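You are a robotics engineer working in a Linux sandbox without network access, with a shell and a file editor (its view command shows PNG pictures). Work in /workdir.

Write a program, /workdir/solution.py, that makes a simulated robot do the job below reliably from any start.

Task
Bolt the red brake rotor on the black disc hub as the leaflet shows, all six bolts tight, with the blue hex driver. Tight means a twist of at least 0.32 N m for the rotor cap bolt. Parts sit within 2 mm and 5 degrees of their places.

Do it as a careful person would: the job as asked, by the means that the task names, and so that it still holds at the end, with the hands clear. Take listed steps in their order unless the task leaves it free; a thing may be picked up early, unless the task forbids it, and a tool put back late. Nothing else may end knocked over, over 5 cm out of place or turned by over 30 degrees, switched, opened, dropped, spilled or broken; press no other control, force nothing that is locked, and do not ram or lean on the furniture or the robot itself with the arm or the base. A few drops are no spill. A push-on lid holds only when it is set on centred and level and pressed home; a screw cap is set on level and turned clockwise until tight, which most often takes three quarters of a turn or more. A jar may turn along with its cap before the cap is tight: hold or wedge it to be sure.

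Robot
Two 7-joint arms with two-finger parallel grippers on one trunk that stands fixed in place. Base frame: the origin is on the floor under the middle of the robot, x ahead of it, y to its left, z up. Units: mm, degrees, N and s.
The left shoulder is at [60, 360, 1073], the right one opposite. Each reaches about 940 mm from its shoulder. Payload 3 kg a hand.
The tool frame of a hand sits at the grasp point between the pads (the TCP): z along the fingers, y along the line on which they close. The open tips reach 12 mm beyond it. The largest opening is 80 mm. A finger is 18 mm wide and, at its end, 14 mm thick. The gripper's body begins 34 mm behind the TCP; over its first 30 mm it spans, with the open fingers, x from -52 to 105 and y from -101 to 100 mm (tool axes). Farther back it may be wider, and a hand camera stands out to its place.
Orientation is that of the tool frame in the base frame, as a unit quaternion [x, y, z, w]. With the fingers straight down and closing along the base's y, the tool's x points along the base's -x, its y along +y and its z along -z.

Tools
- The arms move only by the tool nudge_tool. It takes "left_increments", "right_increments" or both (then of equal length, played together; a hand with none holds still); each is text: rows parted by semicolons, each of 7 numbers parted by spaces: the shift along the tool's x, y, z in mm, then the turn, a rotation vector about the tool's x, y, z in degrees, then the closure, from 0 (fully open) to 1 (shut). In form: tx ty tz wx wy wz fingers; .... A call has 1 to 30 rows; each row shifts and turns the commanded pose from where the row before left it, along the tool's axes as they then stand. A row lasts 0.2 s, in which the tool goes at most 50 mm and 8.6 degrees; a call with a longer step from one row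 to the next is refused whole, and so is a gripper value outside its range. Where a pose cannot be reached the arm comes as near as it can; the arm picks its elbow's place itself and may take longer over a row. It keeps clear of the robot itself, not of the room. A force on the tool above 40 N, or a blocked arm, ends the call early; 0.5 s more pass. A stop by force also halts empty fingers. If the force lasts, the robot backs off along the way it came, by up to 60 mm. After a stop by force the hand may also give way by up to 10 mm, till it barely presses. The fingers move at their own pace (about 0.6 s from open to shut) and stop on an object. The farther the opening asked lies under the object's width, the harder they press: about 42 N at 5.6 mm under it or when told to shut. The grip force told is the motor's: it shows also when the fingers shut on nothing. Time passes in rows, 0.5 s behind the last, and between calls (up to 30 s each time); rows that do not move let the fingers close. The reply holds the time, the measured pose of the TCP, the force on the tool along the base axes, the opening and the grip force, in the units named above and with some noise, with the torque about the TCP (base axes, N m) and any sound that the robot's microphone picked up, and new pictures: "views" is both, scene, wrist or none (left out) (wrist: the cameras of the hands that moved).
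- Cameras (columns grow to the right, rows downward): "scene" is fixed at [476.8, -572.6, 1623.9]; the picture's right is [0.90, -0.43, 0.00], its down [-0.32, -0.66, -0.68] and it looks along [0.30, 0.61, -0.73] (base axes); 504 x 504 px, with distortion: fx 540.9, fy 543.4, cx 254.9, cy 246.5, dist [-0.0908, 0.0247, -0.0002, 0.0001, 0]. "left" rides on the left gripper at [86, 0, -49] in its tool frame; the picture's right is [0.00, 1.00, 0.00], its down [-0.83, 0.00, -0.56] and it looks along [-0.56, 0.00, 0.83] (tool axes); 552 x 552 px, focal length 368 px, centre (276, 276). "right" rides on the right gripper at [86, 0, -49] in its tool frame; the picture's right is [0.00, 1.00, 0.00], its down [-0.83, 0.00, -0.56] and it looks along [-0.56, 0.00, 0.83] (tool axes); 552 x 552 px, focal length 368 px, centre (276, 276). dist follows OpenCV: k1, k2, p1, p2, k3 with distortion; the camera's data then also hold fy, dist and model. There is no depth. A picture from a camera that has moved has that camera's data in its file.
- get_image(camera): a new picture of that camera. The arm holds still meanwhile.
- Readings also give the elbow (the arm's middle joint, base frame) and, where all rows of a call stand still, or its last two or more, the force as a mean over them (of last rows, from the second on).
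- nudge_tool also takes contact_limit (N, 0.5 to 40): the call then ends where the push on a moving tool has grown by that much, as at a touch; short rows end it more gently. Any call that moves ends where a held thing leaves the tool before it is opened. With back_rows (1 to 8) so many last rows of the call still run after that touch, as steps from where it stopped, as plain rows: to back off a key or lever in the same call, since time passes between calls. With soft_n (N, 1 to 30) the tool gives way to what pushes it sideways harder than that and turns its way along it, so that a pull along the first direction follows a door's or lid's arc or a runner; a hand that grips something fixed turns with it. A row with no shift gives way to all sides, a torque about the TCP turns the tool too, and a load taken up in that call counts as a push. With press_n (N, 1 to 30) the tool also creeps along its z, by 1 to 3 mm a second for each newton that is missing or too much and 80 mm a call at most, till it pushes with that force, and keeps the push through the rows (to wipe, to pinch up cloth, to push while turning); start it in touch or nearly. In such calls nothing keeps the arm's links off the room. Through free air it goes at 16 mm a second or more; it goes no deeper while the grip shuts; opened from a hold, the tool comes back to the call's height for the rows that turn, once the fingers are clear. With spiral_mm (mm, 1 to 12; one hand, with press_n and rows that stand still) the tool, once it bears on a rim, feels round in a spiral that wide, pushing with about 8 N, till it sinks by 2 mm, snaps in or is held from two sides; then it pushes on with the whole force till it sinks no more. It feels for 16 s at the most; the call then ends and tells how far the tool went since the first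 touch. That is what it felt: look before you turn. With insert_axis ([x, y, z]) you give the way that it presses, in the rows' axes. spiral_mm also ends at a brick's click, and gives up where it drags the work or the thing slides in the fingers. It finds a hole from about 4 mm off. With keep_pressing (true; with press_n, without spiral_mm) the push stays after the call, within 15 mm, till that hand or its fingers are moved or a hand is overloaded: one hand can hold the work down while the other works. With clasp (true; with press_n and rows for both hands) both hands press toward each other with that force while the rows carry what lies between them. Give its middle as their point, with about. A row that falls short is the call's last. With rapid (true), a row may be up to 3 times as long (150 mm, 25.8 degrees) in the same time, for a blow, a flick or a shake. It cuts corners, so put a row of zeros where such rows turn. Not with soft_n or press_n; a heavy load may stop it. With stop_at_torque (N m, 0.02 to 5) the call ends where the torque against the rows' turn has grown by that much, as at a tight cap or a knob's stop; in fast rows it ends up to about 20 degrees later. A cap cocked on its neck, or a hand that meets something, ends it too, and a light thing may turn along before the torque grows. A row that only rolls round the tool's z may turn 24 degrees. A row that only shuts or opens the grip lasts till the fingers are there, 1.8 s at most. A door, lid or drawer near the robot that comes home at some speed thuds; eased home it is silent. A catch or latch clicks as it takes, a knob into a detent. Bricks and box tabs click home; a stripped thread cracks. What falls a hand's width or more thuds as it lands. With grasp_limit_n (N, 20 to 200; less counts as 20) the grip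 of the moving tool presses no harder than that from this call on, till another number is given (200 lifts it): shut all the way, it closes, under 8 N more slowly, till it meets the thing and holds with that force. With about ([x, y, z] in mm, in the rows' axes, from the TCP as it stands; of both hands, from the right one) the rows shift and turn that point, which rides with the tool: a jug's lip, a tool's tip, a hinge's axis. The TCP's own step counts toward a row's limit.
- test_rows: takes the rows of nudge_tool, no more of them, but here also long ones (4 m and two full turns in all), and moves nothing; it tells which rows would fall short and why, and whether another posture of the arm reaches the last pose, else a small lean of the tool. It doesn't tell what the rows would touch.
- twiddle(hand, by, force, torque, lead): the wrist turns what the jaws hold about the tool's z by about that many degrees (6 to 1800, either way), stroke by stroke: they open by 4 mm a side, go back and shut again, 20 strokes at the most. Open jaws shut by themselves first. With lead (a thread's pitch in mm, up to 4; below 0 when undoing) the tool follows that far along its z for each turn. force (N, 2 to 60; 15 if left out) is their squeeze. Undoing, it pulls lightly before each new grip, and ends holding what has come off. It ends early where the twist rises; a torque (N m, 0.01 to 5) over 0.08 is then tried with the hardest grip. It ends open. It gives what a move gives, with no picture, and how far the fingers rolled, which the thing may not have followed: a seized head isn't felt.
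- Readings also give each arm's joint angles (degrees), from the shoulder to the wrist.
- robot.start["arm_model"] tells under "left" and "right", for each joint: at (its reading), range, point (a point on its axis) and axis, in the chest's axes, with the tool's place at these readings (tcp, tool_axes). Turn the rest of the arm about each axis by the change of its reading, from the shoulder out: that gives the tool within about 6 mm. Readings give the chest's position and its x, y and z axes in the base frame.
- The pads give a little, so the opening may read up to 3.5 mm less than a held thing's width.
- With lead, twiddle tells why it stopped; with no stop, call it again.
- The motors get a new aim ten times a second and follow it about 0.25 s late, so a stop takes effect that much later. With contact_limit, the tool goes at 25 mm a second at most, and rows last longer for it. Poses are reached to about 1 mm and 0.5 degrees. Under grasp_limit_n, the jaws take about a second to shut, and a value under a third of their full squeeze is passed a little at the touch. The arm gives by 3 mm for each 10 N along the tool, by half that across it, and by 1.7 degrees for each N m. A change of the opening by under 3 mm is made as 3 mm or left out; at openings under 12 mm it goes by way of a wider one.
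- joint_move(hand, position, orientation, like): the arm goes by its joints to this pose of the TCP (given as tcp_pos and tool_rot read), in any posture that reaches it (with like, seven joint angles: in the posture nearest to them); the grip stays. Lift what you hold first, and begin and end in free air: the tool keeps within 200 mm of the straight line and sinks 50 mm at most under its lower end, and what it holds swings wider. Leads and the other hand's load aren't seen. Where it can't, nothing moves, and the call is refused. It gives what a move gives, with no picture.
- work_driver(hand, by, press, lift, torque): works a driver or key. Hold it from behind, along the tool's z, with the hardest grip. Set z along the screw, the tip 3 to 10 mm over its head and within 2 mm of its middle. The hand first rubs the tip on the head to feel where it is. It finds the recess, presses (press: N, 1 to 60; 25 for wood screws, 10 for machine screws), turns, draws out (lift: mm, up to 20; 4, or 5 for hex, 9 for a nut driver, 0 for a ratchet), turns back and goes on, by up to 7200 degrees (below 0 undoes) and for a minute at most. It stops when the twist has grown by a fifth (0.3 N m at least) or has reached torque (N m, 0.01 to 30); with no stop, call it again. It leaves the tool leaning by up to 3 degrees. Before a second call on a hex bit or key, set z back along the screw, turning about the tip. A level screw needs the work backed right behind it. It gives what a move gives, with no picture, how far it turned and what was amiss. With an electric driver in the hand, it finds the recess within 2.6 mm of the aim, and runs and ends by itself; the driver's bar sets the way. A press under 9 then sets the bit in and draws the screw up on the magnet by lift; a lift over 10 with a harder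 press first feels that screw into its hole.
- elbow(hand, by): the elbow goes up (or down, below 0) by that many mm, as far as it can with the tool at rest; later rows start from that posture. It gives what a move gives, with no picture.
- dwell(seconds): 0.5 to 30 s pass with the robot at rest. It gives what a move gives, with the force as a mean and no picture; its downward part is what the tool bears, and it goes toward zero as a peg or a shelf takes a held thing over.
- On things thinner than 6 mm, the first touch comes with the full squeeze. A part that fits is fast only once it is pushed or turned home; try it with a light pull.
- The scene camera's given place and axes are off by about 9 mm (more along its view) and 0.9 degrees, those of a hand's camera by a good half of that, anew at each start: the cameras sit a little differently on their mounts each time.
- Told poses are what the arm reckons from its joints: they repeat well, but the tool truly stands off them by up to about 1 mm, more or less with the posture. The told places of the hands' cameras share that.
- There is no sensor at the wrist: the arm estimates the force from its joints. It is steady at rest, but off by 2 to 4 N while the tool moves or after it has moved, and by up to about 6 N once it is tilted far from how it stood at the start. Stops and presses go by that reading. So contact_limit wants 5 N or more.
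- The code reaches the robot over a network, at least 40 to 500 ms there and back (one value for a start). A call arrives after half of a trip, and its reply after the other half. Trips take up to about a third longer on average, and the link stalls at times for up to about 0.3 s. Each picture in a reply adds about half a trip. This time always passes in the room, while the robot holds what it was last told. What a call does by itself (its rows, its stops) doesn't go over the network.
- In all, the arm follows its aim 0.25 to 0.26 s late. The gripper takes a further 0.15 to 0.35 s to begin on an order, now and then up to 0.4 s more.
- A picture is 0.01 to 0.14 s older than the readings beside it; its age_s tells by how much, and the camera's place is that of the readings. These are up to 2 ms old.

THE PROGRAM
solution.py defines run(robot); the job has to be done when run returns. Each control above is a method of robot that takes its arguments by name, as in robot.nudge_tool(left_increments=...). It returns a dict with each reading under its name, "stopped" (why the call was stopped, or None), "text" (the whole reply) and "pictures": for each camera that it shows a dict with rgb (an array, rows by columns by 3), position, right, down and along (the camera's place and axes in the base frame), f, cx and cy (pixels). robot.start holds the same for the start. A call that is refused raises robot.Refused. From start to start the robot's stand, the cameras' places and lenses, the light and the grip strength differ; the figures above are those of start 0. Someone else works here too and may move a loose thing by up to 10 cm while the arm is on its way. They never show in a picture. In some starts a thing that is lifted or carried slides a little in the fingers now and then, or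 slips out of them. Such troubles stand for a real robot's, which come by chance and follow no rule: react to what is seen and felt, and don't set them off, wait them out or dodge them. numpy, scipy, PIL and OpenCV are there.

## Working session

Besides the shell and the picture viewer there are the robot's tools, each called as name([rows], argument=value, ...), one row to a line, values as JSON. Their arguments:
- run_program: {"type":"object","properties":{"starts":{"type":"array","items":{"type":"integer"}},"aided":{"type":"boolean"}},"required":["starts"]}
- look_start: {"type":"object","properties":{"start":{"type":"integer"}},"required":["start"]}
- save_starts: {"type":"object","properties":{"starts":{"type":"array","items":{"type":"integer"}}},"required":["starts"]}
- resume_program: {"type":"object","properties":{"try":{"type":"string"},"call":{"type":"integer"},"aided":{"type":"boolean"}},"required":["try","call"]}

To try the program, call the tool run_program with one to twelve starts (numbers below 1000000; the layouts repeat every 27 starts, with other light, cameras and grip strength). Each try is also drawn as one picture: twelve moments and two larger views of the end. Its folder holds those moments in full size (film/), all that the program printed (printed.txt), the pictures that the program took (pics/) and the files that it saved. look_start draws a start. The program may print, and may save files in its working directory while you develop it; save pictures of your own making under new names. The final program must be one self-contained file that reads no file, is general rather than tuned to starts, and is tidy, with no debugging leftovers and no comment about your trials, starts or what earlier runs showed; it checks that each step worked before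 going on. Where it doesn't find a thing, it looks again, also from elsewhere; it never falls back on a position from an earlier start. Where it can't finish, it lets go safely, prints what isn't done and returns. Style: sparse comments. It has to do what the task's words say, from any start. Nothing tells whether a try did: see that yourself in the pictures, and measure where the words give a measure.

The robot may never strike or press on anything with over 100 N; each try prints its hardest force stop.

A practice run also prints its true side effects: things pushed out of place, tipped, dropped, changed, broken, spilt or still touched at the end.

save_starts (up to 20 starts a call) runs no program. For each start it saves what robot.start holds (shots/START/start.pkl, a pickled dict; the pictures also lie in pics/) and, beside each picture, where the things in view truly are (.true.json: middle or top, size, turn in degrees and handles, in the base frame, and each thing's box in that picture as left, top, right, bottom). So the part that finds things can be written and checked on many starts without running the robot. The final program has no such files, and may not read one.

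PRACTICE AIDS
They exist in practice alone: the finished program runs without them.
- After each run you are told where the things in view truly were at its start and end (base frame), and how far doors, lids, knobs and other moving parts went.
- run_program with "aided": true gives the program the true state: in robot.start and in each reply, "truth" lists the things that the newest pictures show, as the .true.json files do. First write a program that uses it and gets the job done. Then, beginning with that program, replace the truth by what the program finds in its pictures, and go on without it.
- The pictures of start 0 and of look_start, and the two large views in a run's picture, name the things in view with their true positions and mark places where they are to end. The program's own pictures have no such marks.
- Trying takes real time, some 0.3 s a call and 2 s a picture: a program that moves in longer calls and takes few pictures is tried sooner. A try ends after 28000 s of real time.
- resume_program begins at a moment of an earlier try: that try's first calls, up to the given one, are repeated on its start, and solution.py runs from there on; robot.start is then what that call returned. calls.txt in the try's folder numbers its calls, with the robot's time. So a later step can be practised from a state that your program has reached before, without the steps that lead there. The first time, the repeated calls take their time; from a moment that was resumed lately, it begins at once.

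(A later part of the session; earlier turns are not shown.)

```bash
cd /workdir; ls; ls dev runs; cat dev/a_head.py; cat dev/b_vis.py
```

```text
dev
pics
runs
shots
solution.py
start0
v
dev:
a_head.py
b_vis.py
base.py
c_parts.py
cal1.npy
calL.pkl
calR.pkl
e1.py
e10.py
e2.py
e3.py
e4.py
e5.py
e6.py
e7.py
e8.py
e9.py
load.py
log.py
m1.py
m2.py
m3.py
m4.py
mont.py
multi.py
rect.npy
show.py
t1.py
t10.py
t11.py
t12.py
t13.py
t2.py
t3.py
t4.py
t5.py
t6.py
t7.py
t8.py
t9.py

runs:
003_start1
004_start1
005_start1
006_start1
007_start1
008_start1
009_start1
010_start1
011_start1
012_start1
013_start1
014_start1
015_start0
015_start10
015_start13
015_start2
015_start3
015_start4
015_start5
015_start7
016_start1
"""Bolts the brake rotor on the disc hub: the left arm sets the rotor, the right arm fits and drives the bolts."""
import cv2
import numpy as np
from scipy.ndimage import map_coordinates
from scipy.optimize import least_squares
from scipy.spatial.transform import Rotation

UP = np.array([0.0, 0.0, 1.0])
DOWN = np.diag([-1.0, 1.0, -1.0])


class Trouble(Exception):
    pass


def vec(x=0.0, y=0.0, z=0.0):
    return np.array([x, y, z], float)


def rot(axis, degrees):
    return Rotation.from_euler(axis, degrees, degrees=True).as_matrix()


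def spin(vector):
    return Rotation.from_rotvec(vector, degrees=True).as_matrix()


def polar(radius, degrees, z=0.0):
    a = np.radians(degrees)
    return np.stack(np.broadcast_arrays(radius * np.cos(a), radius * np.sin(a), z), -1)


def bearing(v):
    return np.degrees(np.arctan2(v[1], v[0]))


def level(v):
    return np.hypot(v[0], v[1])


def wrap(angle, period=360.0):
    return (angle + period / 2) % period - period / 2


def unit(v):
    return v / (np.linalg.norm(v, axis=-1, keepdims=True) + 1e-9)


class Pose:
    def __init__(self, p, R=np.eye(3)):
        self.p, self.R = np.array(p, float), np.array(R, float)

    def __call__(self, points):
        return np.asarray(points, float) @ self.R.T + self.p

    def __matmul__(self, other):
        return Pose(self(other.p), self.R @ other.R)

    def inverse(self):
        return Pose(-self.p @ self.R, self.R.T)

    def moved(self, shift, turn=(0, 0, 0)):
        return Pose(self.p + shift, spin(turn) @ self.R)

    @property
    def yaw(self):
        return bearing(self.R[:, 0])

    @property
    def tilt(self):
        return np.degrees(np.arccos(min(1.0, abs(self.R[2, 2]))))


def upright(p, yaw):
    return Pose(p, rot('z', yaw))


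# ---------------------------------------------------------------- pictures

CHANNELS = {'light': (.33, .34, .33), 'dark': (-.33, -.34, -.33), 'red': (1, -.7, -.3), 'blue': (-.7, -.3, 1),
            'wood': (1, -.3, -.7), 'steel': (-.8, .1, 1), 'slate': (.3, -1.3, 1)}


CAMERA = Pose([86, 0, -48.9], Rotation.from_matrix([[0, -.8271, -.5621], [1, 0, 0], [0, -.5621, .8271]]).as_matrix())


class View:
    """A hand camera's picture. mount, the camera's offset from its told place, is shared by its pictures."""

    def __init__(self, picture, mount, opening):
        axes = np.array([picture['right'], picture['down'], picture['along']]).T
        self.told = Pose(picture['position'], Rotation.from_matrix(axes).as_matrix())
        self.tool = self.told @ CAMERA.inverse()
        self.rgb = picture['rgb'].astype(np.float32)
        self.f, self.centre = picture['f'], np.array([picture['cx'], picture['cy']]) - 0.5
        self.mount, self.opening = mount, opening
        self.cache = {'all': np.ones(self.rgb.shape[:2], np.float32)}
        self.cache['free'] = self.cache['all'].copy()
        for side in (1, -1):
            for ys, zs in (((-.5, 15), (-5, 12)), ((8, 30), (-34, -4))):
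                self.hide(self.tool(box((-9.5, 9.5), side * (opening / 2 + np.array(ys)), zs)))

    def hide(self, solid):
        cv2.fillConvexPoly(self.cache['free'], cv2.convexHull(self.project(solid).astype(np.int32)), 0)

    def camera(self, mount=None):
        mount = self.mount if mount is None else mount
        return self.told @ Pose(mount[:3], spin(mount[3:]))

    def project(self, points, mount=None):
        q = self.camera(mount).inverse()(points)
        return q[..., :2] / np.maximum(q[..., 2:], 1.0) * self.f + self.centre

    def channel(self, name):
        if name not in self.cache:
            if name in CHANNELS:
                image = cv2.GaussianBlur(self.rgb @ np.float32(CHANNELS[name]), (0, 0), 0.7)
            elif name == 'black':
                light = self.channel('light')
                image = np.clip(2.6 - 3 * light / np.median(light), 0, 1)
            elif name == 'log':
                image = np.log(self.channel('light') + 8)
            else:
                image = self.channel(name[:-4]) / (self.channel('light') + 15)
            self.cache[name] = image
        return self.cache[name]

    def sample(self, name, uv):
        return map_coordinates(self.channel(name), [uv[..., 1], uv[..., 0]], order=1)

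    def plan(self, name, centre, half, step):
        """The level plane through centre as seen from above (rows along y), and where the picture covers it."""
        axis = np.arange(-half, half + step / 2, step)
        grid = np.dstack([*np.meshgrid(axis, axis), np.zeros((len(axis),) * 2)]) + centre
        uv = self.project(grid).astype(np.float32)
        image, free = (cv2.remap(self.channel(n), uv[..., 0], uv[..., 1], cv2.INTER_LINEAR) for n in (name, 'free'))
        return image, free > 0.99


class Edge:
    """A closed flat outline, counterclockwise round where the channel is high, on a wall that deep."""

    def __init__(self, points, channel, wall=0.0, step=4.0):
        ring = np.vstack([points, points[:1]])
        s = np.r_[0, np.cumsum(np.linalg.norm(np.diff(ring, axis=0), axis=1))]
        at = np.linspace(0, s[-1], max(6, int(s[-1] / step)), endpoint=False) + 0.3

        def on_ring(d):
            return np.stack([np.interp(d, s, ring[:, i], period=s[-1]) for i in range(3)], -1)

        self.points, self.tangents = on_ring(at), unit(on_ring(at + step / 4) - on_ring(at - step / 4))
        self.channel, self.wall = channel, wall

    def samples(self, camera):
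        outward = np.cross(self.tangents, UP)
        sight = self.points - camera.p
        shows_wall = np.sum(outward * sight, 1) < 0
        normals = unit(np.cross(sight, self.tangents))
        return self.points - np.outer(shows_wall, UP) * self.wall, normals


class Solid:
    """A convex body on which the channel is high; it is seen by its silhouette."""

    def __init__(self, points, channel, step=4.0):
        self.points, self.channel, self.step = np.reshape(points, (-1, 3)), channel, step

    def samples(self, camera):
        q = camera.inverse()(self.points)
        hull = cv2.convexHull(np.float32(q[:, :2] / np.maximum(q[:, 2:], 1.0)), returnPoints=False).ravel()
        ring = self.points[np.r_[hull, hull[0]]]
        s = np.r_[0, np.cumsum(np.linalg.norm(np.diff(ring, axis=0), axis=1))]
        at = np.arange(self.step / 2, s[-1], self.step)
        points = np.stack([np.interp(at, s, ring[:, i]) for i in range(3)], -1)
        tangents = np.diff(ring, axis=0)[np.searchsorted(s, at) - 1]
        return points, unit(np.cross(tangents, points - camera.p))


class Line:
    """A straight edge; the channel falls toward outward."""

    def __init__(self, start, end, outward, channel, n=10):
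        self.points, self.outward, self.channel = np.linspace(start, end, n), outward, channel

    def samples(self, camera):
        normals = unit(np.cross(self.points - camera.p, self.points[-1] - self.points[0]))
        return self.points, normals * np.sign(normals @ self.outward)[:, None]


def circle(radius, centre=(0, 0, 0), n=24):
    return polar(radius, np.arange(n) * 360 / n) + centre


def cylinder(radius, low, high, centre=(0, 0, 0)):
    return np.vstack([circle(radius, vec(z=z) + centre) for z in (low, high)])


def box(xs, ys, zs):
    return np.array([[x, y, z] for x in xs for y in ys for z in zs], float)


def find_edges(view, model, pose, reach, within='free'):
    """Model points in view, their normals in the picture, and the best edge within reach pixels of each."""
    camera = pose.inverse() @ view.camera()
    offsets = np.arange(-reach - 1.5, reach + 1.6, 0.5)
    found = []
    for channel in sorted({piece.channel for piece in model}):
        points, normals = map(np.vstack, zip(*(piece.samples(camera) for piece in model if piece.channel == channel)))
        uv = view.project(pose(points))
        normals = unit((normals @ camera.R)[:, :2])
        line = uv[:, None] + offsets[:, None] * normals[:, None]
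        seen = view.sample(within, line[:, [0, -1]]).min(1) > 0.99
        points, normals, uv, line = points[seen], normals[seen], uv[seen], line[seen]
        profile = view.sample(channel, line)
        fall, inner = profile[:, :-4] - profile[:, 4:], offsets[2:-2]
        peaks = (fall[:, 1:-1] >= fall[:, :-2]) & (fall[:, 1:-1] > fall[:, 2:])
        best = np.argmax(peaks * fall[:, 1:-1] * np.exp(-0.5 * (inner[1:-1] / reach) ** 2), 1) + 1
        row = np.arange(len(best))
        a, b, c = fall[row, best - 1], fall[row, best], fall[row, best + 1]
        offset = inner[best] + 0.25 * (a - c) / np.minimum(a - 2 * b + c, -1e-6)
        weight = peaks[row, best - 1] * np.clip((b - 2) / (4 + 0.1 * view.sample('light', uv)), 0, 1)
        found.append(np.c_[points, normals, uv + np.clip(offset, -reach, reach)[:, None] * normals, weight])
    return np.vstack(found)


LEVEL, FLAT, FREE = (0, 1, 2, 5), (0, 1, 5), (0, 1, 2, 3, 4, 5)


def pad_outline(opening):
    edges = [((8.7, 9.55, -3), (8.7, 9.5, 9.5), (0, 1, 0)), ((-7.5, 8, -4.75), (7.5, 8, -4.75), (0, 1, 0)),
             ((8.7, 7.5, 11.06), (8.7, 1.5, 11.06), (0, 0, 1)), ((-8.7, 1.5, -4.3), (-8.7, 6.5, -4.3), (-1, 0, 0))]
    return [Line(*((np.add(p, vec(y=opening / 2)) * side) for p in (a, b)), np.multiply(out, side), 'dark')
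            for side in ([1, 1, 1], [1, -1, 1]) for a, b, out in edges]


def softened(miss, scale):
    return np.sign(miss) * scale * np.sqrt(np.log1p((miss / scale) ** 2))


def fit(model, views, pose, free=LEVEL, reaches=(6, 4, 2.5, 2), calibrate=False):
    """Refines a pose, and on request the camera's mount. Also gives the share of the outline that matches."""
    mount, n = views[0].mount, len(free)

    def changed(x):
        step = np.zeros(6)
        step[list(free)] = x[:n]
        return pose.moved(step[:3], step[3:])

    def misses(x):
        at, trial = changed(x), mount + x[n:] if calibrate else None
        return np.concatenate([np.sum((v.project((fixed or at)(e[:, :3]), trial) - e[:, 5:7]) * e[:, 3:5], 1)
                               for v, fixed, e in found])

    def cost(x):
        prior = (mount + x[n:]) / np.repeat([5, .5 if model else .01], 3) if calibrate else []
        return np.r_[softened(misses(x), reach / 4) * np.sqrt(weights), prior, x[:n] * 0.02]

    for reach in reaches:
        found = [(v, None, find_edges(v, model, pose, reach)) for v in views if model]
        if calibrate:
            found += [(v, v.tool, find_edges(v, pad_outline(v.opening), v.tool, reach, 'all')) for v in views]
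        weights = np.concatenate([e[:, 7] for _, _, e in found])
        if weights.sum() < 8:
            return pose, 0.0
        x = least_squares(cost, np.zeros(n + 6 * calibrate), x_scale='jac', max_nfev=15).x
        share = np.mean((abs(misses(x)) < 1.0) & (weights > 0.25))
        pose = changed(x)
        if calibrate:
            mount += x[n:]
    return pose, share


def seat_camera(view):
    """Finds the camera's place on its mount from the finger pads in its picture."""
    camera = view.tool.inverse() @ view.camera()
    points, normals = map(np.vstack, zip(*(line.samples(camera) for line in pad_outline(view.opening))))
    across = 3 * unit((normals @ camera.R)[:, :2])
    shifts = box(*[np.arange(-16, 16.5)] * 2, np.arange(-20, 20.5))
    q = camera.inverse()(points) - shifts[:, None]
    uv = np.float32(q[..., :2] / q[..., 2:] * view.f + view.centre)
    step = np.clip(view.sample('log', uv + across) - view.sample('log', uv - across), -.2, .6)
    step = step.reshape(len(shifts), 8, -1).mean(2)
    view.mount[:3] += shifts[np.argmax(step[:, [0, 1, 4, 5]].min(1) + step.mean(1))]
    return fit([], [view], view.tool, (), calibrate=True)[1]


def stencil(polygons, half, step, yaw):
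    """A plan-view template from (outline, value) pairs."""
    fine, size = step / 4, int(half / step) * 2 + 1
    image = np.zeros((size * 4,) * 2, np.float32)
    for outline, value in polygons:
        pixels = (outline @ rot('z', yaw).T)[:, :2] / fine + size * 2 - 0.5
        cv2.fillPoly(image, [np.round(pixels).astype(np.int32)], value)
    return cv2.resize(image, (size, size), interpolation=cv2.INTER_AREA)


def correlate(image, template):
    return cv2.filter2D(np.float32(image), -1, template, borderType=cv2.BORDER_CONSTANT)


def peak(score, centre, step):
    row, column = np.unravel_index(np.argmax(score), score.shape)
    return score[row, column], centre + vec(column - score.shape[1] // 2, row - score.shape[0] // 2) * step


def search(views, mark, polygons, size, centre, half, step, heights, yaws):
    """The level pose at which a template's marked parts show mark(view) and its negative parts do not."""
    templates = [stencil(polygons, size, step, yaw) for yaw in yaws]
    templates = [t / np.where(t > 0, t[t > 0].sum(), -t[t < 0].sum()) for t in templates]
    best = -1.0, None
    for z in heights:
        at = vec(centre[0], centre[1], z)
        plans = [mark(view, at, half + size, step) for view in views]
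        image = sum(p * seen for p, seen in plans) / np.maximum(sum(seen for _, seen in plans), 1)
        for yaw, template in zip(yaws, templates):
            score, p = peak(correlate(image, np.float32(template)), at, step)
            if score > best[0]:
                best = score, upright(p, yaw)
    return best[1], best[0]


def tint(name, low, high):
    def mark(view, *where):
        image, seen = view.plan(name + 'ness', *where)
        return np.clip((image - low) / (high - low), 0, 1), seen
    return mark
```

```bash
cd /workdir; cat dev/c_parts.py; cat dev/load.py; cat dev/base.py; cat dev/log.py
```

```text
# ---------------------------------------------------------------- the parts

HOLE_RADIUS = 22.0
HOLES = -3.0 + 60 * np.arange(6)

# Rotor: the origin is the middle of its top face. A window is given by radius and the angles of its two sides.
WINDOW = np.array([[29.5, -15, 14], [31, -19.2, 19.6], [34, -18.7, 23.7], [36, -17.8, 25.9], [39, -16.1, 29.5],
                   [42, -14.5, 32.5], [45, -12.7, 35.7], [48, -11.1, 38.4], [51, -9.2, 41.3], [54, -7.5, 43.9],
                   [57, -5.6, 46.6], [60, -3.9, 48.8], [62, -2.5, 48.6], [63, 0, 46]])
WINDOWS = [np.vstack([polar(WINDOW[:, 0], WINDOW[:, 2]), polar(63, np.arange(42, 0, -4)),
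                      polar(WINDOW[::-1, 0], WINDOW[::-1, 1]), polar(29.5, np.arange(-10, 14, 5))]) @ rot('z', a)
           for a in range(0, 360, 60)]
ROTOR = ([Edge(w, 'red', wall=2) for w in WINDOWS]
         + [Edge(circle(65.2, n=90), 'red'), Edge(circle(79.7, n=90), 'light', wall=0.8)]
         + [Edge(circle(2.4, polar(69 if k % 2 else 74.5, 10 * k, -0.3)), 'dark', step=2.5) for k in range(36)])
ROTOR_PLAN = [(circle(80), -1), (circle(65), 1), (circle(18), -1)] + [(w, -1) for w in WINDOWS]
PEG_HEIGHT = 30.0


def find_rotor(views, centre, half, heights):
    guess, score = search(views, tint('red', .45, .8), ROTOR_PLAN, 82, centre, half, 2.5, heights, range(-30, 30, 5))
    return guess if score > 0.35 else None


# Hub: the origin is on its axis, level with the tops of the six bosses.
HUB_HEIGHT = 121.0
HUB_BODY = [Solid(cylinder(9.45, 4.8, 9.8), 'light', 2), Solid(circle(29.1, vec(z=-18.3), 48), 'dark'),
            Solid(cylinder(29, -71.4, -68.2), 'dark')]
HUB_HOLES = [Edge(circle(2.3, polar(HOLE_RADIUS, a)), 'dark', step=1.5) for a in HOLES]


def find_hub(views, centre, half, z):
    step, score = 2.0, 0
    for height, outer, inner, weight in ((-19, 27, 0, 1), (-70, 27, 0, 1), (9, 7, 0, -.7), (0, 21, 14, .7),
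                                         (-19, 42, 34, -1), (-70, 42, 34, -1)):
        plans = [view.plan('black', vec(centre[0], centre[1], z + height), half + 44, step) for view in views]
        image = sum(p * seen for p, seen in plans) / np.maximum(sum(seen for _, seen in plans), 1)
        ring = stencil([(circle(outer), 1), (circle(inner), 0)], outer + 2, step, 0)
        score = score + weight * correlate(image, ring / ring.sum())
    score, p = peak(score, vec(centre[0], centre[1], z), step)
    return Pose(p) if score > 1.0 else None


def fit_hub(views, guess):
    body = fit(HUB_BODY, views, guess, (0, 1, 2), (9, 6, 4, 2.5))[0]

    def hole_contrast(yaw):
        holes = body.p + polar(HOLE_RADIUS, HOLES + yaw)[:, None]
        return sum(np.median(v.sample('log', v.project(holes + circle(3.5, n=12))), 1).sum()
                   - v.sample('log', v.project(holes + circle(1, n=6))).mean(1).sum() for v in views)

    yaw = max(np.arange(-30, 30), key=hole_contrast)
    pose = fit(HUB_BODY + HUB_HOLES, views, upright(body.p, yaw), reaches=(3, 2, 2))[0]
    return pose, fit(HUB_HOLES, views, pose, (5,), (2,))[1]


def oblong(x, y):
    return np.array([[-x, -y, 0], [x, -y, 0], [x, y, 0], [-x, y, 0]], float)


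# Rack: the origin is the middle of its top face; it runs along its y.
RACK_HEIGHT = 18.0
SLOTS = [vec(y=y) for y in range(70, -71, -28)]
RACK = [Solid(box((-7.1, 7.1), (-81.8, 81.8), (-RACK_HEIGHT, 0)), 'wood', 3)]

# Bolt: the origin is the middle of the head's top.
HEAD_HEIGHT, BOLT_LENGTH = 5.0, 13.0
HEAD = [Edge(circle(4.0, vec(z=-0.1)), 'steel', step=1.2)]


def find_rack(views, centre, half, heights):
    plan = [(oblong(32, 102), -1), (oblong(8, 82), 1)]
    middles = np.asarray(heights) - RACK_HEIGHT / 2
    guess, score = search(views, tint('wood', .1, .3), plan, 108, centre, half, 2.0, middles, range(-45, 46, 3))
    return guess.moved(UP * RACK_HEIGHT / 2) if score > 0.55 else None


# Driver: the origin is the middle of the handle, which runs along its x. Block: the origin is the mouth of its hole.
def rounded_box(x, y, z, r):
    ball = np.vstack([circle(r * np.cos(a), vec(z=r * np.sin(a)), 16) for a in np.radians(np.arange(-90, 91, 22.5))])
    return box((r - x, x - r), (r - y, y - r), (r - z, z - r))[:, None] + ball


TIP = vec(z=-113.7)
HANDLE = [Solid(rounded_box(38.7, 8.25, 9.35, 4.5), 'blue', 3)]
SHAFT = [Solid(cylinder(2.0, TIP[2], -26), 'dark', 2)]
BLOCK_HEIGHT = 39.5
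BLOCK = [Solid(box((-15.9, 15.9), (-15.9, 15.9), (-BLOCK_HEIGHT, 0)), 'wood', 3)]


def find_driver(views, centre, half, heights):
    plan = [(oblong(52, 26), -1), (oblong(40, 9), 1)]
    guess, score = search(views, tint('blue', .25, .55), plan, 60, centre, half, 2.0, heights, range(0, 180, 6))
    return guess if score > 0.45 else None
import pickle,glob,time,sys
for f in ('a_head','b_vis','c_parts'): exec(open('/workdir/dev/%s.py'%f).read())
np.set_printoptions(suppress=True, precision=2, linewidth=200)
LAY={0:(740,70),1:(640,20),2:(690,20),3:(690,-30),4:(790,-30),5:(740,20)}
import json
def layout(s):
    for f in glob.glob('/workdir/shots/%d/pics/*.true.json'%(s%27)):
        for t in json.load(open(f))['things']:
            if t['name']=='red brake rotor': return vec(t['centre'][0]-20,t['centre'][1]-170)
NOM=Pose([86,0,-48.9],Rotation.from_matrix([[0,-.8271,-.5621],[1,0,0],[0,-.5621,.8271]]).as_matrix())
def load(d):
    L=pickle.load(open(d+'/log.pkl','rb')); M={'left':np.zeros(6),'right':np.zeros(6)}
    r=pickle.load(open('/workdir/shots/%d/start.pkl'%sn(d),'rb'))
    for side in M: seat_camera(View(r['pictures'][side],M[side],80))
    V=[]
    for tag,side,pic,r in L:
        v=View(pic,M[side],r[side+'_gripper_width']); v.tag=tag; v.r=r; V.append(v)
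    return V
def draw(v,model,pose,sc=2,half=140,at=None,reach=2.5):
    c=v.project(pose.p if at is None else at); x0,y0=np.clip(c-half,0,552-2*half).astype(int)
    im=cv2.resize((255*(v.rgb[y0:y0+2*half,x0:x0+2*half,::-1]/255)**.7).astype(np.uint8),None,fx=sc,fy=sc,interpolation=cv2.INTER_CUBIC)
    e=find_edges(v,model,pose,reach); uv=v.project(pose(e[:,:3])); miss=np.sum((uv-e[:,5:7])*e[:,3:5],1)
    for p,q,m,w in zip(uv,e[:,5:7],miss,e[:,7]):
        a=((p-[x0,y0]+.5)*sc-.5); b=((q-[x0,y0]+.5)*sc-.5)
        col=(0,255,0) if abs(m)<1 and w>.25 else (255,0,255)
        cv2.circle(im,tuple(np.round(a*16).astype(int).tolist()),16,col,-1,cv2.LINE_AA,4)
        if w>.25: cv2.line(im,tuple(np.round(a*16).astype(int).tolist()),tuple(np.round(b*16).astype(int).tolist()),(0,255,255),1,cv2.LINE_AA,4)
    return cv2.rotate(im,cv2.ROTATE_180)
def sheet(ims,cols,name='a'):
    ims=list(ims)
    while len(ims)%cols: ims.append(np.zeros_like(ims[0]))
    cv2.imwrite('/workdir/v/%s.png'%name,np.vstack([np.hstack(ims[i:i+cols]) for i in range(0,len(ims),cols)]))
RUNS=sorted(glob.glob('/workdir/runs/015_*'))
def sn(d): return int(d.split('start')[-1])
def tune(build,x0,data,steps,reach=3,iters=3,show=True):
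    """data: list of (view,pose); tunes the model's dimensions by silhouette distance"""
    x=np.array(x0,float)
    for it in range(iters):
        A=[];b=[]
        for v,p in data:
            cam=p.inverse()@v.camera()
            for k,piece in enumerate(build(x)):
                e=find_edges(v,[piece],p,reach); e=e[e[:,7]>.4]
                if not len(e): continue
                uv=v.project(p(e[:,:3])); miss=np.sum((uv-e[:,5:7])*e[:,3:5],1)
                def sup(xx):
                    pc=build(xx)[k]; P,N=pc.samples(cam); u=v.project(p(P)); n=unit((N@cam.R)[:,:2])
                    j=np.argmin(np.linalg.norm(u[None]-uv[:,None],axis=2)+30*(1-e[:,3:5]@n.T),1)
                    return np.sum((u[j]-uv)*n[j],1)
                Jc=np.stack([(sup(x+np.eye(len(x))[i]*steps[i])-sup(x-np.eye(len(x))[i]*steps[i]))/2/steps[i] for i in range(len(x))],1)
                A.append(Jc); b.append(miss)
        A=np.vstack(A); b=np.concatenate(b)
        d=least_squares(lambda d:np.r_[A@d+b,d*.3],np.zeros(len(x)),loss='cauchy',f_scale=.6).x
        x+=d
        if show: print(x,'%.2f'%np.median(abs(A@d+b)),len(b))
    return x
import numpy as np, cv2, pickle
from scipy.spatial.transform import Rotation as Rot
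np.set_printoptions(suppress=True, precision=2, linewidth=200)
DOWN = np.diag([-1.0, 1.0, -1.0])
CAM = np.array([86.0, 0.0, -49.0])
CAM_ALONG = np.array([-0.5614, 0.0, 0.8275])

def rot(axis, deg):
    return Rot.from_euler(axis, deg, degrees=True).as_matrix()

class Arm:
    def __init__(self, robot, side):
        self.robot, self.side = robot, side
        self.take(robot.start); self.sync()
        self.grip = 0.0 if self.width > 78 else (1.0 if self.last[side+'_grasp_force']>5 else 1-self.width/80)
    def sync(self):
        self.cp, self.cR = self.p.copy(), self.R.copy()
    def take(self, r):
        s = self.side
        self.last = r
        self.p = np.array(r[s + '_tcp_pos'], float)
        self.R = Rot.from_quat(r[s + '_tool_rot']).as_matrix()
        self.force = np.array(r[s + '_ft_force'], float)
        self.width = r[s + '_gripper_width']
        return r
    def rows(self, p, R, mm=40.0, deg=8.0):
        dp = np.asarray(p, float) - self.cp
        w = Rot.from_matrix(self.cR.T @ R).as_rotvec()
        n = max(1, int(np.ceil(max(np.linalg.norm(dp) / mm, np.degrees(np.linalg.norm(w)) / deg))))
        out = []
        for i in range(n):
            Ri = self.cR @ Rot.from_rotvec(w * i / n).as_matrix()
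            out.append([*(Ri.T @ dp / n), *np.degrees(w / n), self.grip])
        return out
    def send(self, rows, **kw):
        text = '; '.join(' '.join('%.4f' % v for v in r) for r in rows)
        r = self.take(self.robot.nudge_tool(**{self.side + '_increments': text}, **kw))
        for row in rows:
            self.cp = self.cp + self.cR @ row[:3]
            self.cR = self.cR @ Rot.from_rotvec(row[3:6], degrees=True).as_matrix()
        if r['stopped'] or 'press_n' in kw or 'soft_n' in kw or 'out of reach' in r['text']: self.sync()
        return r
    def go(self, p, R=None, mm=40.0, deg=8.0, hold=0, **kw):
        rows = self.rows(p, self.cR if R is None else R, mm, deg)+[[0]*6+[self.grip]]*hold
        while rows:
            r = self.send(rows[:30], **kw)
            rows = rows[30:]
            if r['stopped']: break
        return r
    def still(self, n=3, **kw):
        return self.send([[0] * 6 + [self.grip]] * n, **kw)
    def fingers(self, width, n=1, **kw):
        self.grip = 1 - width / 80.0
        return self.still(n, **kw)
    def look(self):
        self.shot = self.robot.get_image(camera=self.side)
        return self.shot['pictures'][self.side]
    def st(self):
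        r=self.last; s=self.side
        return 't%.1f p%s e%s rv%s f%s tq%s w%.1f g%.1f %s' % (r['time'], self.p, self.p-self.cp, np.round(Rot.from_matrix(self.R@DOWN.T).as_rotvec(degrees=True),2), self.force, r[s+'_torque'], self.width, r[s+'_grasp_force'], (r['stopped'] or '')[:90])
LOG=[]; SEEN={}
def snap(A, tag):
    pic = A.look(); LOG.append((tag, A.side, pic, {k:v for k,v in A.last.items() if k!='pictures'}))
    print(tag, A.st())
    pickle.dump(LOG,open('log.pkl','wb'))
    for t in A.shot.get('truth',[]):
        if t['name'] in ('red brake rotor','black disc hub','blue hex driver','rotor cap bolt') and SEEN.get(t['name'],[]).count(str(t['centre'])+str((t['yaw'],t['tilt'])))==0 and not (t['name']=='rotor cap bolt' and t['centre'][2]==825): SEEN.setdefault(t['name'],[]).append(str(t['centre'])+str((t['yaw'],t['tilt']))); print('    ',t['name'],t['centre'],t['yaw'],t['tilt'],t['foot_top_z'])
def view(A, target, dist, R, tag):
    A.go(np.asarray(target) - R @ (CAM + CAM_ALONG * dist), R)
    snap(A, tag)
def yaw(a): return rot('z',a)@DOWN
def fine(A,p,R,n=2):
    A.go(p,R,hold=2)
def extra(A):
    print('      |', ' | '.join(l for l in A.last['text'].split('\n') if not l.startswith(('time','left_','right_','chest'))))
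def pol(r,a,z=0): return np.array([r*np.cos(np.radians(a)),r*np.sin(np.radians(a)),z])
```

View /workdir/start0/pics/000_scene.png

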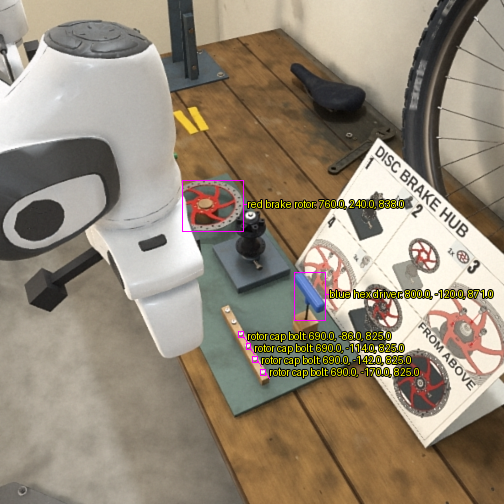

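```bash
cd /workdir; cat dev/t13.py; echo ------; cat dev/t12.py; echo -----; cat dev/e10.py; echo ----; cat dev/e9.py; echo; echo -----; cat dev/e8.py; echo ----; cat dev/e7.py; echo ----; cat dev/e6.py; echo ---; cat dev/e5.py; ls runs/012_start1; cat shots/0/pics/000_scene.true.json | head -c 3000
```

```text
exec(open('/workdir/dev/load.py').read())
ims=[]
V=load('/workdir/runs/012_start1')
for v in [V[3],V[4],V[5]]:
    g=v.tool@Pose([0,0,1.5],DOWN)
    h,q=fit(HANDLE,[v],g,(0,1,2)); print((v.tool.inverse()@h).p,q)
    ims.append(draw(v,HANDLE+SHAFT,h,1.2,276,reach=3))
V=load('/workdir/runs/010_start1')
for v in [V[2],V[3],V[6]]:
    g=find_rotor([v],v.tool.p,90,[v.tool.p[2]-2] if v.opening<20 else [932]); 
    h,q=fit(ROTOR,[v],g,FREE); print(g.p,g.yaw,h.p,h.yaw,h.tilt,(v.tool.inverse()@h).p,q)
    ims.append(draw(v,ROTOR,h,1.2,276,reach=3))
sheet(ims,3)
------
exec(open('/workdir/dev/load.py').read())
V=load('/workdir/runs/016_start1'); ims=[]
for l,r in ((1,0),(3,2),(5,4)):
    v=V[l]; T=V[r].tool; im=cv2.resize(v.rgb[:,:,::-1].astype(np.uint8),None,fx=1.6,fy=1.6,interpolation=cv2.INTER_CUBIC)
    for B,col in ((box((-25,25),(-102,102),(-75,-34)),(0,0,255)),(box((-52,105),(-25,25),(-75,-34)),(0,255,0))):
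        uv=(v.project(T(B))*1.6).astype(int)
        for i in range(8):
            for j in (1,2,4):
                if i&j==0: cv2.line(im,tuple(uv[i].tolist()),tuple(uv[i|j].tolist()),col,1)
    ims.append(cv2.rotate(im,cv2.ROTATE_180)[100:800,120:780])
sheet(ims,3)
-----
def run(robot):
    L, R = Arm(robot, 'left'), Arm(robot, 'right')
    print(robot.start['arm_model']['right'])
    # right hand points to +y, left camera looks at its underside
    R.grip=1-16/80
    Rr=rot('x',80)@DOWN
    R.go([520,-130,1200],Rr,hold=2); snap(R,'right')
    Rl=rot('z',-90)@rot('y',-46)@DOWN
    L.go(L.cp+[0,60,0],Rl)
    view(L, R.cp, 330, Rl, 'under')
    R.go([520,-130,1200],rot('z',0)@DOWN,hold=2); snap(R,'right')
    snap(L,'side')
    R.go([520,-130,1200],rot('z',90)@DOWN,hold=2); snap(R,'right')
    snap(L,'back')
----
def run(robot):
    L, R = Arm(robot, 'left'), Arm(robot, 'right')
    T={t['name']:np.array(t['centre']) for t in robot.start['truth']}
    ro=T['red brake rotor']; J=ro+[-20,-170,0]; J[2]=0
    hub=J+[45,0,930]; rack=J+[-50,-170,830]; drv=J+[60,-190,925]
    R.go([540,-260,1080], DOWN); snap(R,'survey')
    L.go([540,200,1080], DOWN); snap(L,'survey')
    for a,t,d in [(-15,0,220),(-85,5,230),(45,-10,270),(-15,-25,220)]:
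        view(L, ro, d, rot('z',a)@rot('y',t)@DOWN, 'rotor')
    L.go(L.cp+[0,0,90])
    view(L, hub, 200, rot('z',-25)@rot('y',-5)@DOWN, 'hub')
    view(L, hub, 150, rot('z',-25)@rot('y',-15)@DOWN, 'hub')
    L.go([540,280,1080], DOWN)
    for a,t,d in [(0,10,200),(0,-20,220),(80,0,210),(-60,0,210)]:
        view(R, rack, d, rot('z',a)@rot('y',t)@DOWN, 'rack')
    R.go(R.cp+[0,0,80])
    view(R, drv, 200, rot('z',10)@rot('y',-10)@DOWN, 'drv')
    R.go(drv+[-10,0,60],yaw(90)); snap(R,'drv')
    view(R, hub, 200, rot('z',25)@rot('y',-10)@DOWN, 'hub')
    R.grip=1-16/80
    R.go(rack+[0,-70,130],yaw(90))
    R.go(rack+[0,-70,25],yaw(90),hold=2); snap(R,'bolt')
    R.go(rack+[0,-70,10.5],mm=3,hold=2); R.fingers(0,3); snap(R,'grip')
    R.go(rack+[0,-70,40],mm=5); snap(R,'held')
    R.go(rack+[0,-70,150],yaw(40)); snap(R,'held')
    R.go(rack+[0,-70,25],yaw(90),hold=2); snap(R,'held')
    R.go(rack+[0,-70,10.5],mm=1,contact_limit=5); R.fingers(16,3); R.go(rack+[0,-70,60]); snap(R,'back')

-----
def run(robot):
    L, R = Arm(robot, 'left'), Arm(robot, 'right')
    def roll(deg,step=24,dz=0,pre=[],hold=0,**kw):
        n=int(np.ceil(abs(deg)/step)); return R.send(pre+[[0,0,dz/n,0,0,deg/n,1]]*n+[[0,0,0,0,0,0,1]]*hold,**kw)
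    def pr(t): print(t,R.st(),R.last['right_joint angles'][6])
    Z=[0,0,0,0,0,0,1]
    for k in range(7):
        r=roll(300,20,pre=[Z]*3,press_n=6,stop_at_torque=0.3); pr('fwd')
        if r['stopped']: break
        roll(-300,pre=[[0,0,-7,0,0,0,1],Z]); pr('back')
    extra(R); snap(R,'stop')
    R.still(3); pr('still')
    for i in range(14):
        roll(3,3,hold=3); pr('step'); extra(R) if 'sound' in R.last['text'] else 0
        if i%2: snap(R,'s')
----
def run(robot):
    L, R = Arm(robot, 'left'), Arm(robot, 'right')
    h=np.array([683.2,-2.2,942+116.])
    def roll(deg,step=24,dz=0,hold=0,**kw):
        n=int(np.ceil(abs(deg)/step)); return R.send([[0,0,dz/n,0,0,deg/n,1]]*n+[[0,0,0,0,0,0,1]]*hold,**kw)
    def pr(t): print(t,R.st(),R.last['right_joint angles'][6])
    R.go(h+[0,0,4],yaw(40)); roll(-175); pr('back'); extra(R)
    R.go(h+[0,0,4],yaw(215),hold=2); snap(R,'start')
    for k in range(3):
        R.go(R.cp*[1,1,0]+[0,0,h[2]-8],mm=1.5,contact_limit=5); pr('touch')
        for i in range(3):
            roll(20,10,press_n=6); pr(' press')
        roll(120,24,press_n=6); pr(' fast')
        roll(120,24); pr(' fast')
        snap(R,'end')
        R.go(h+[0,0,3],hold=1); pr('up')
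        roll(-300); R.go(h+[0,0,3],yaw(215)); pr('back')
----
def run(robot):
    L, R = Arm(robot, 'left'), Arm(robot, 'right')
    hub=np.array([684.5,19.6,930.])
    d=np.array([699.5,-170.3,924.])
    R.grip=1-40/80
    R.go(R.cp+[-20,-30,40])
    R.go(d+[0,0,90], yaw(90))
    fine(R,d+[0,0,40], yaw(90)); snap(R,'over')
    R.go(d, mm=5, contact_limit=8); snap(R,'down')
    R.fingers(0,3); snap(R,'shut')
    R.go(R.cp+[0,0,55], mm=6); snap(R,'lift')
    R.go(R.cp+[0,0,110])
    h=hub+pol(22,-93)
    R.go(h+[0,0,160], yaw(40))
    fine(R,h+[0,0,12+115+5], yaw(40)); snap(R,'over')
    for i in range(3):
        R.take(robot.work_driver(hand='right',by=3000,press=10,lift=5,torque=0.5)); R.sync(); extra(R); snap(R,'drv')
        if 'twist' in R.last['text'] or 'torque h' in R.last['text']: break
        fine(R,h+[0,0,12+115+3], yaw(40))
    R.go(R.cp+[0,0,25], mm=4); snap(R,'up')
---
def run(robot):
    L, R = Arm(robot, 'left'), Arm(robot, 'right')
    hub=np.array([685,20,930.])
    b=np.array([590,-220,827.])
    R.grip=1-18/80
    R.go(b+[0,0,120], yaw(90))
    fine(R,b+[0,0,25], yaw(90)); snap(R,'over')
    R.go(b+[0,0,10], mm=1.5, contact_limit=5); print(R.st())
    R.go(R.cp+[0,0,.7]); snap(R,'down')
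    R.fingers(0,3); snap(R,'shut')
    R.go(R.cp+[0,0,20], mm=4); snap(R,'lift')
    R.go(R.cp+[0,0,130])
    h=hub+pol(22,-93)
    R.go(h+[0,0,50], yaw(87))
    fine(R,h+[0,0,26], yaw(87)); snap(R,'over')
    R.go(h+[0,0,14], mm=.7, contact_limit=5); snap(R,'touch')
    R.still(3,press_n=8,spiral_mm=2); snap(R,'spiral'); extra(R)
    R.still(3); print(R.st())
    R.fingers(14,3); snap(R,'open')
    R.go(R.cp+[0,0,25], mm=4); snap(R,'up')
    view(R,h,130,rot('z',30)@rot('y',-25)@DOWN,'check')
calls.txt
film
film.png
log.pkl
pics
printed.txt
solution.py
{"time_s": 0.0, "things": [{"name": "red brake rotor", "centre": [760.0, 240.0, 838.0], "size": [160.0, 160.0, 2.0], "yaw": -70.0, "tilt": 0, "foot_top_z": [837.0, 839.0], "box": [182, 180, 243, 231]}, {"name": "rotor cap bolt", "centre": [690.0, -30.0, 825.0], "size": [8.0, 8.0, 13.0], "yaw": -90.0, "tilt": 0, "foot_top_z": [819.0, 832.0]}, {"name": "rotor cap bolt", "centre": [690.0, -58.0, 825.0], "size": [8.0, 8.0, 13.0], "yaw": -90.0, "tilt": 0, "foot_top_z": [819.0, 832.0]}, {"name": "rotor cap bolt", "centre": [690.0, -86.0, 825.0], "size": [8.0, 8.0, 13.0], "yaw": -90.0, "tilt": 0, "foot_top_z": [819.0, 832.0], "box": [238, 331, 243, 337]}, {"name": "rotor cap bolt", "centre": [690.0, -114.0, 825.0], "size": [8.0, 8.0, 13.0], "yaw": -90.0, "tilt": 0, "foot_top_z": [819.0, 832.0], "box": [246, 343, 250, 349]}, {"name": "rotor cap bolt", "centre": [690.0, -142.0, 825.0], "size": [8.0, 8.0, 13.0], "yaw": -90.0, "tilt": 0, "foot_top_z": [819.0, 832.0], "box": [252, 356, 257, 362]}, {"name": "rotor cap bolt", "centre": [690.0, -170.0, 825.0], "size": [8.0, 8.0, 13.0], "yaw": -90.0, "tilt": 0, "foot_top_z": [819.0, 832.0], "box": [260, 369, 265, 375]}, {"name": "blue hex driver", "centre": [800.0, -120.0, 871.0], "size":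 [78.0, 17.0, 124.0], "yaw": -90.0, "tilt": 0, "foot_top_z": [809.0, 933.0], "box": [294, 272, 325, 320]}]}
```

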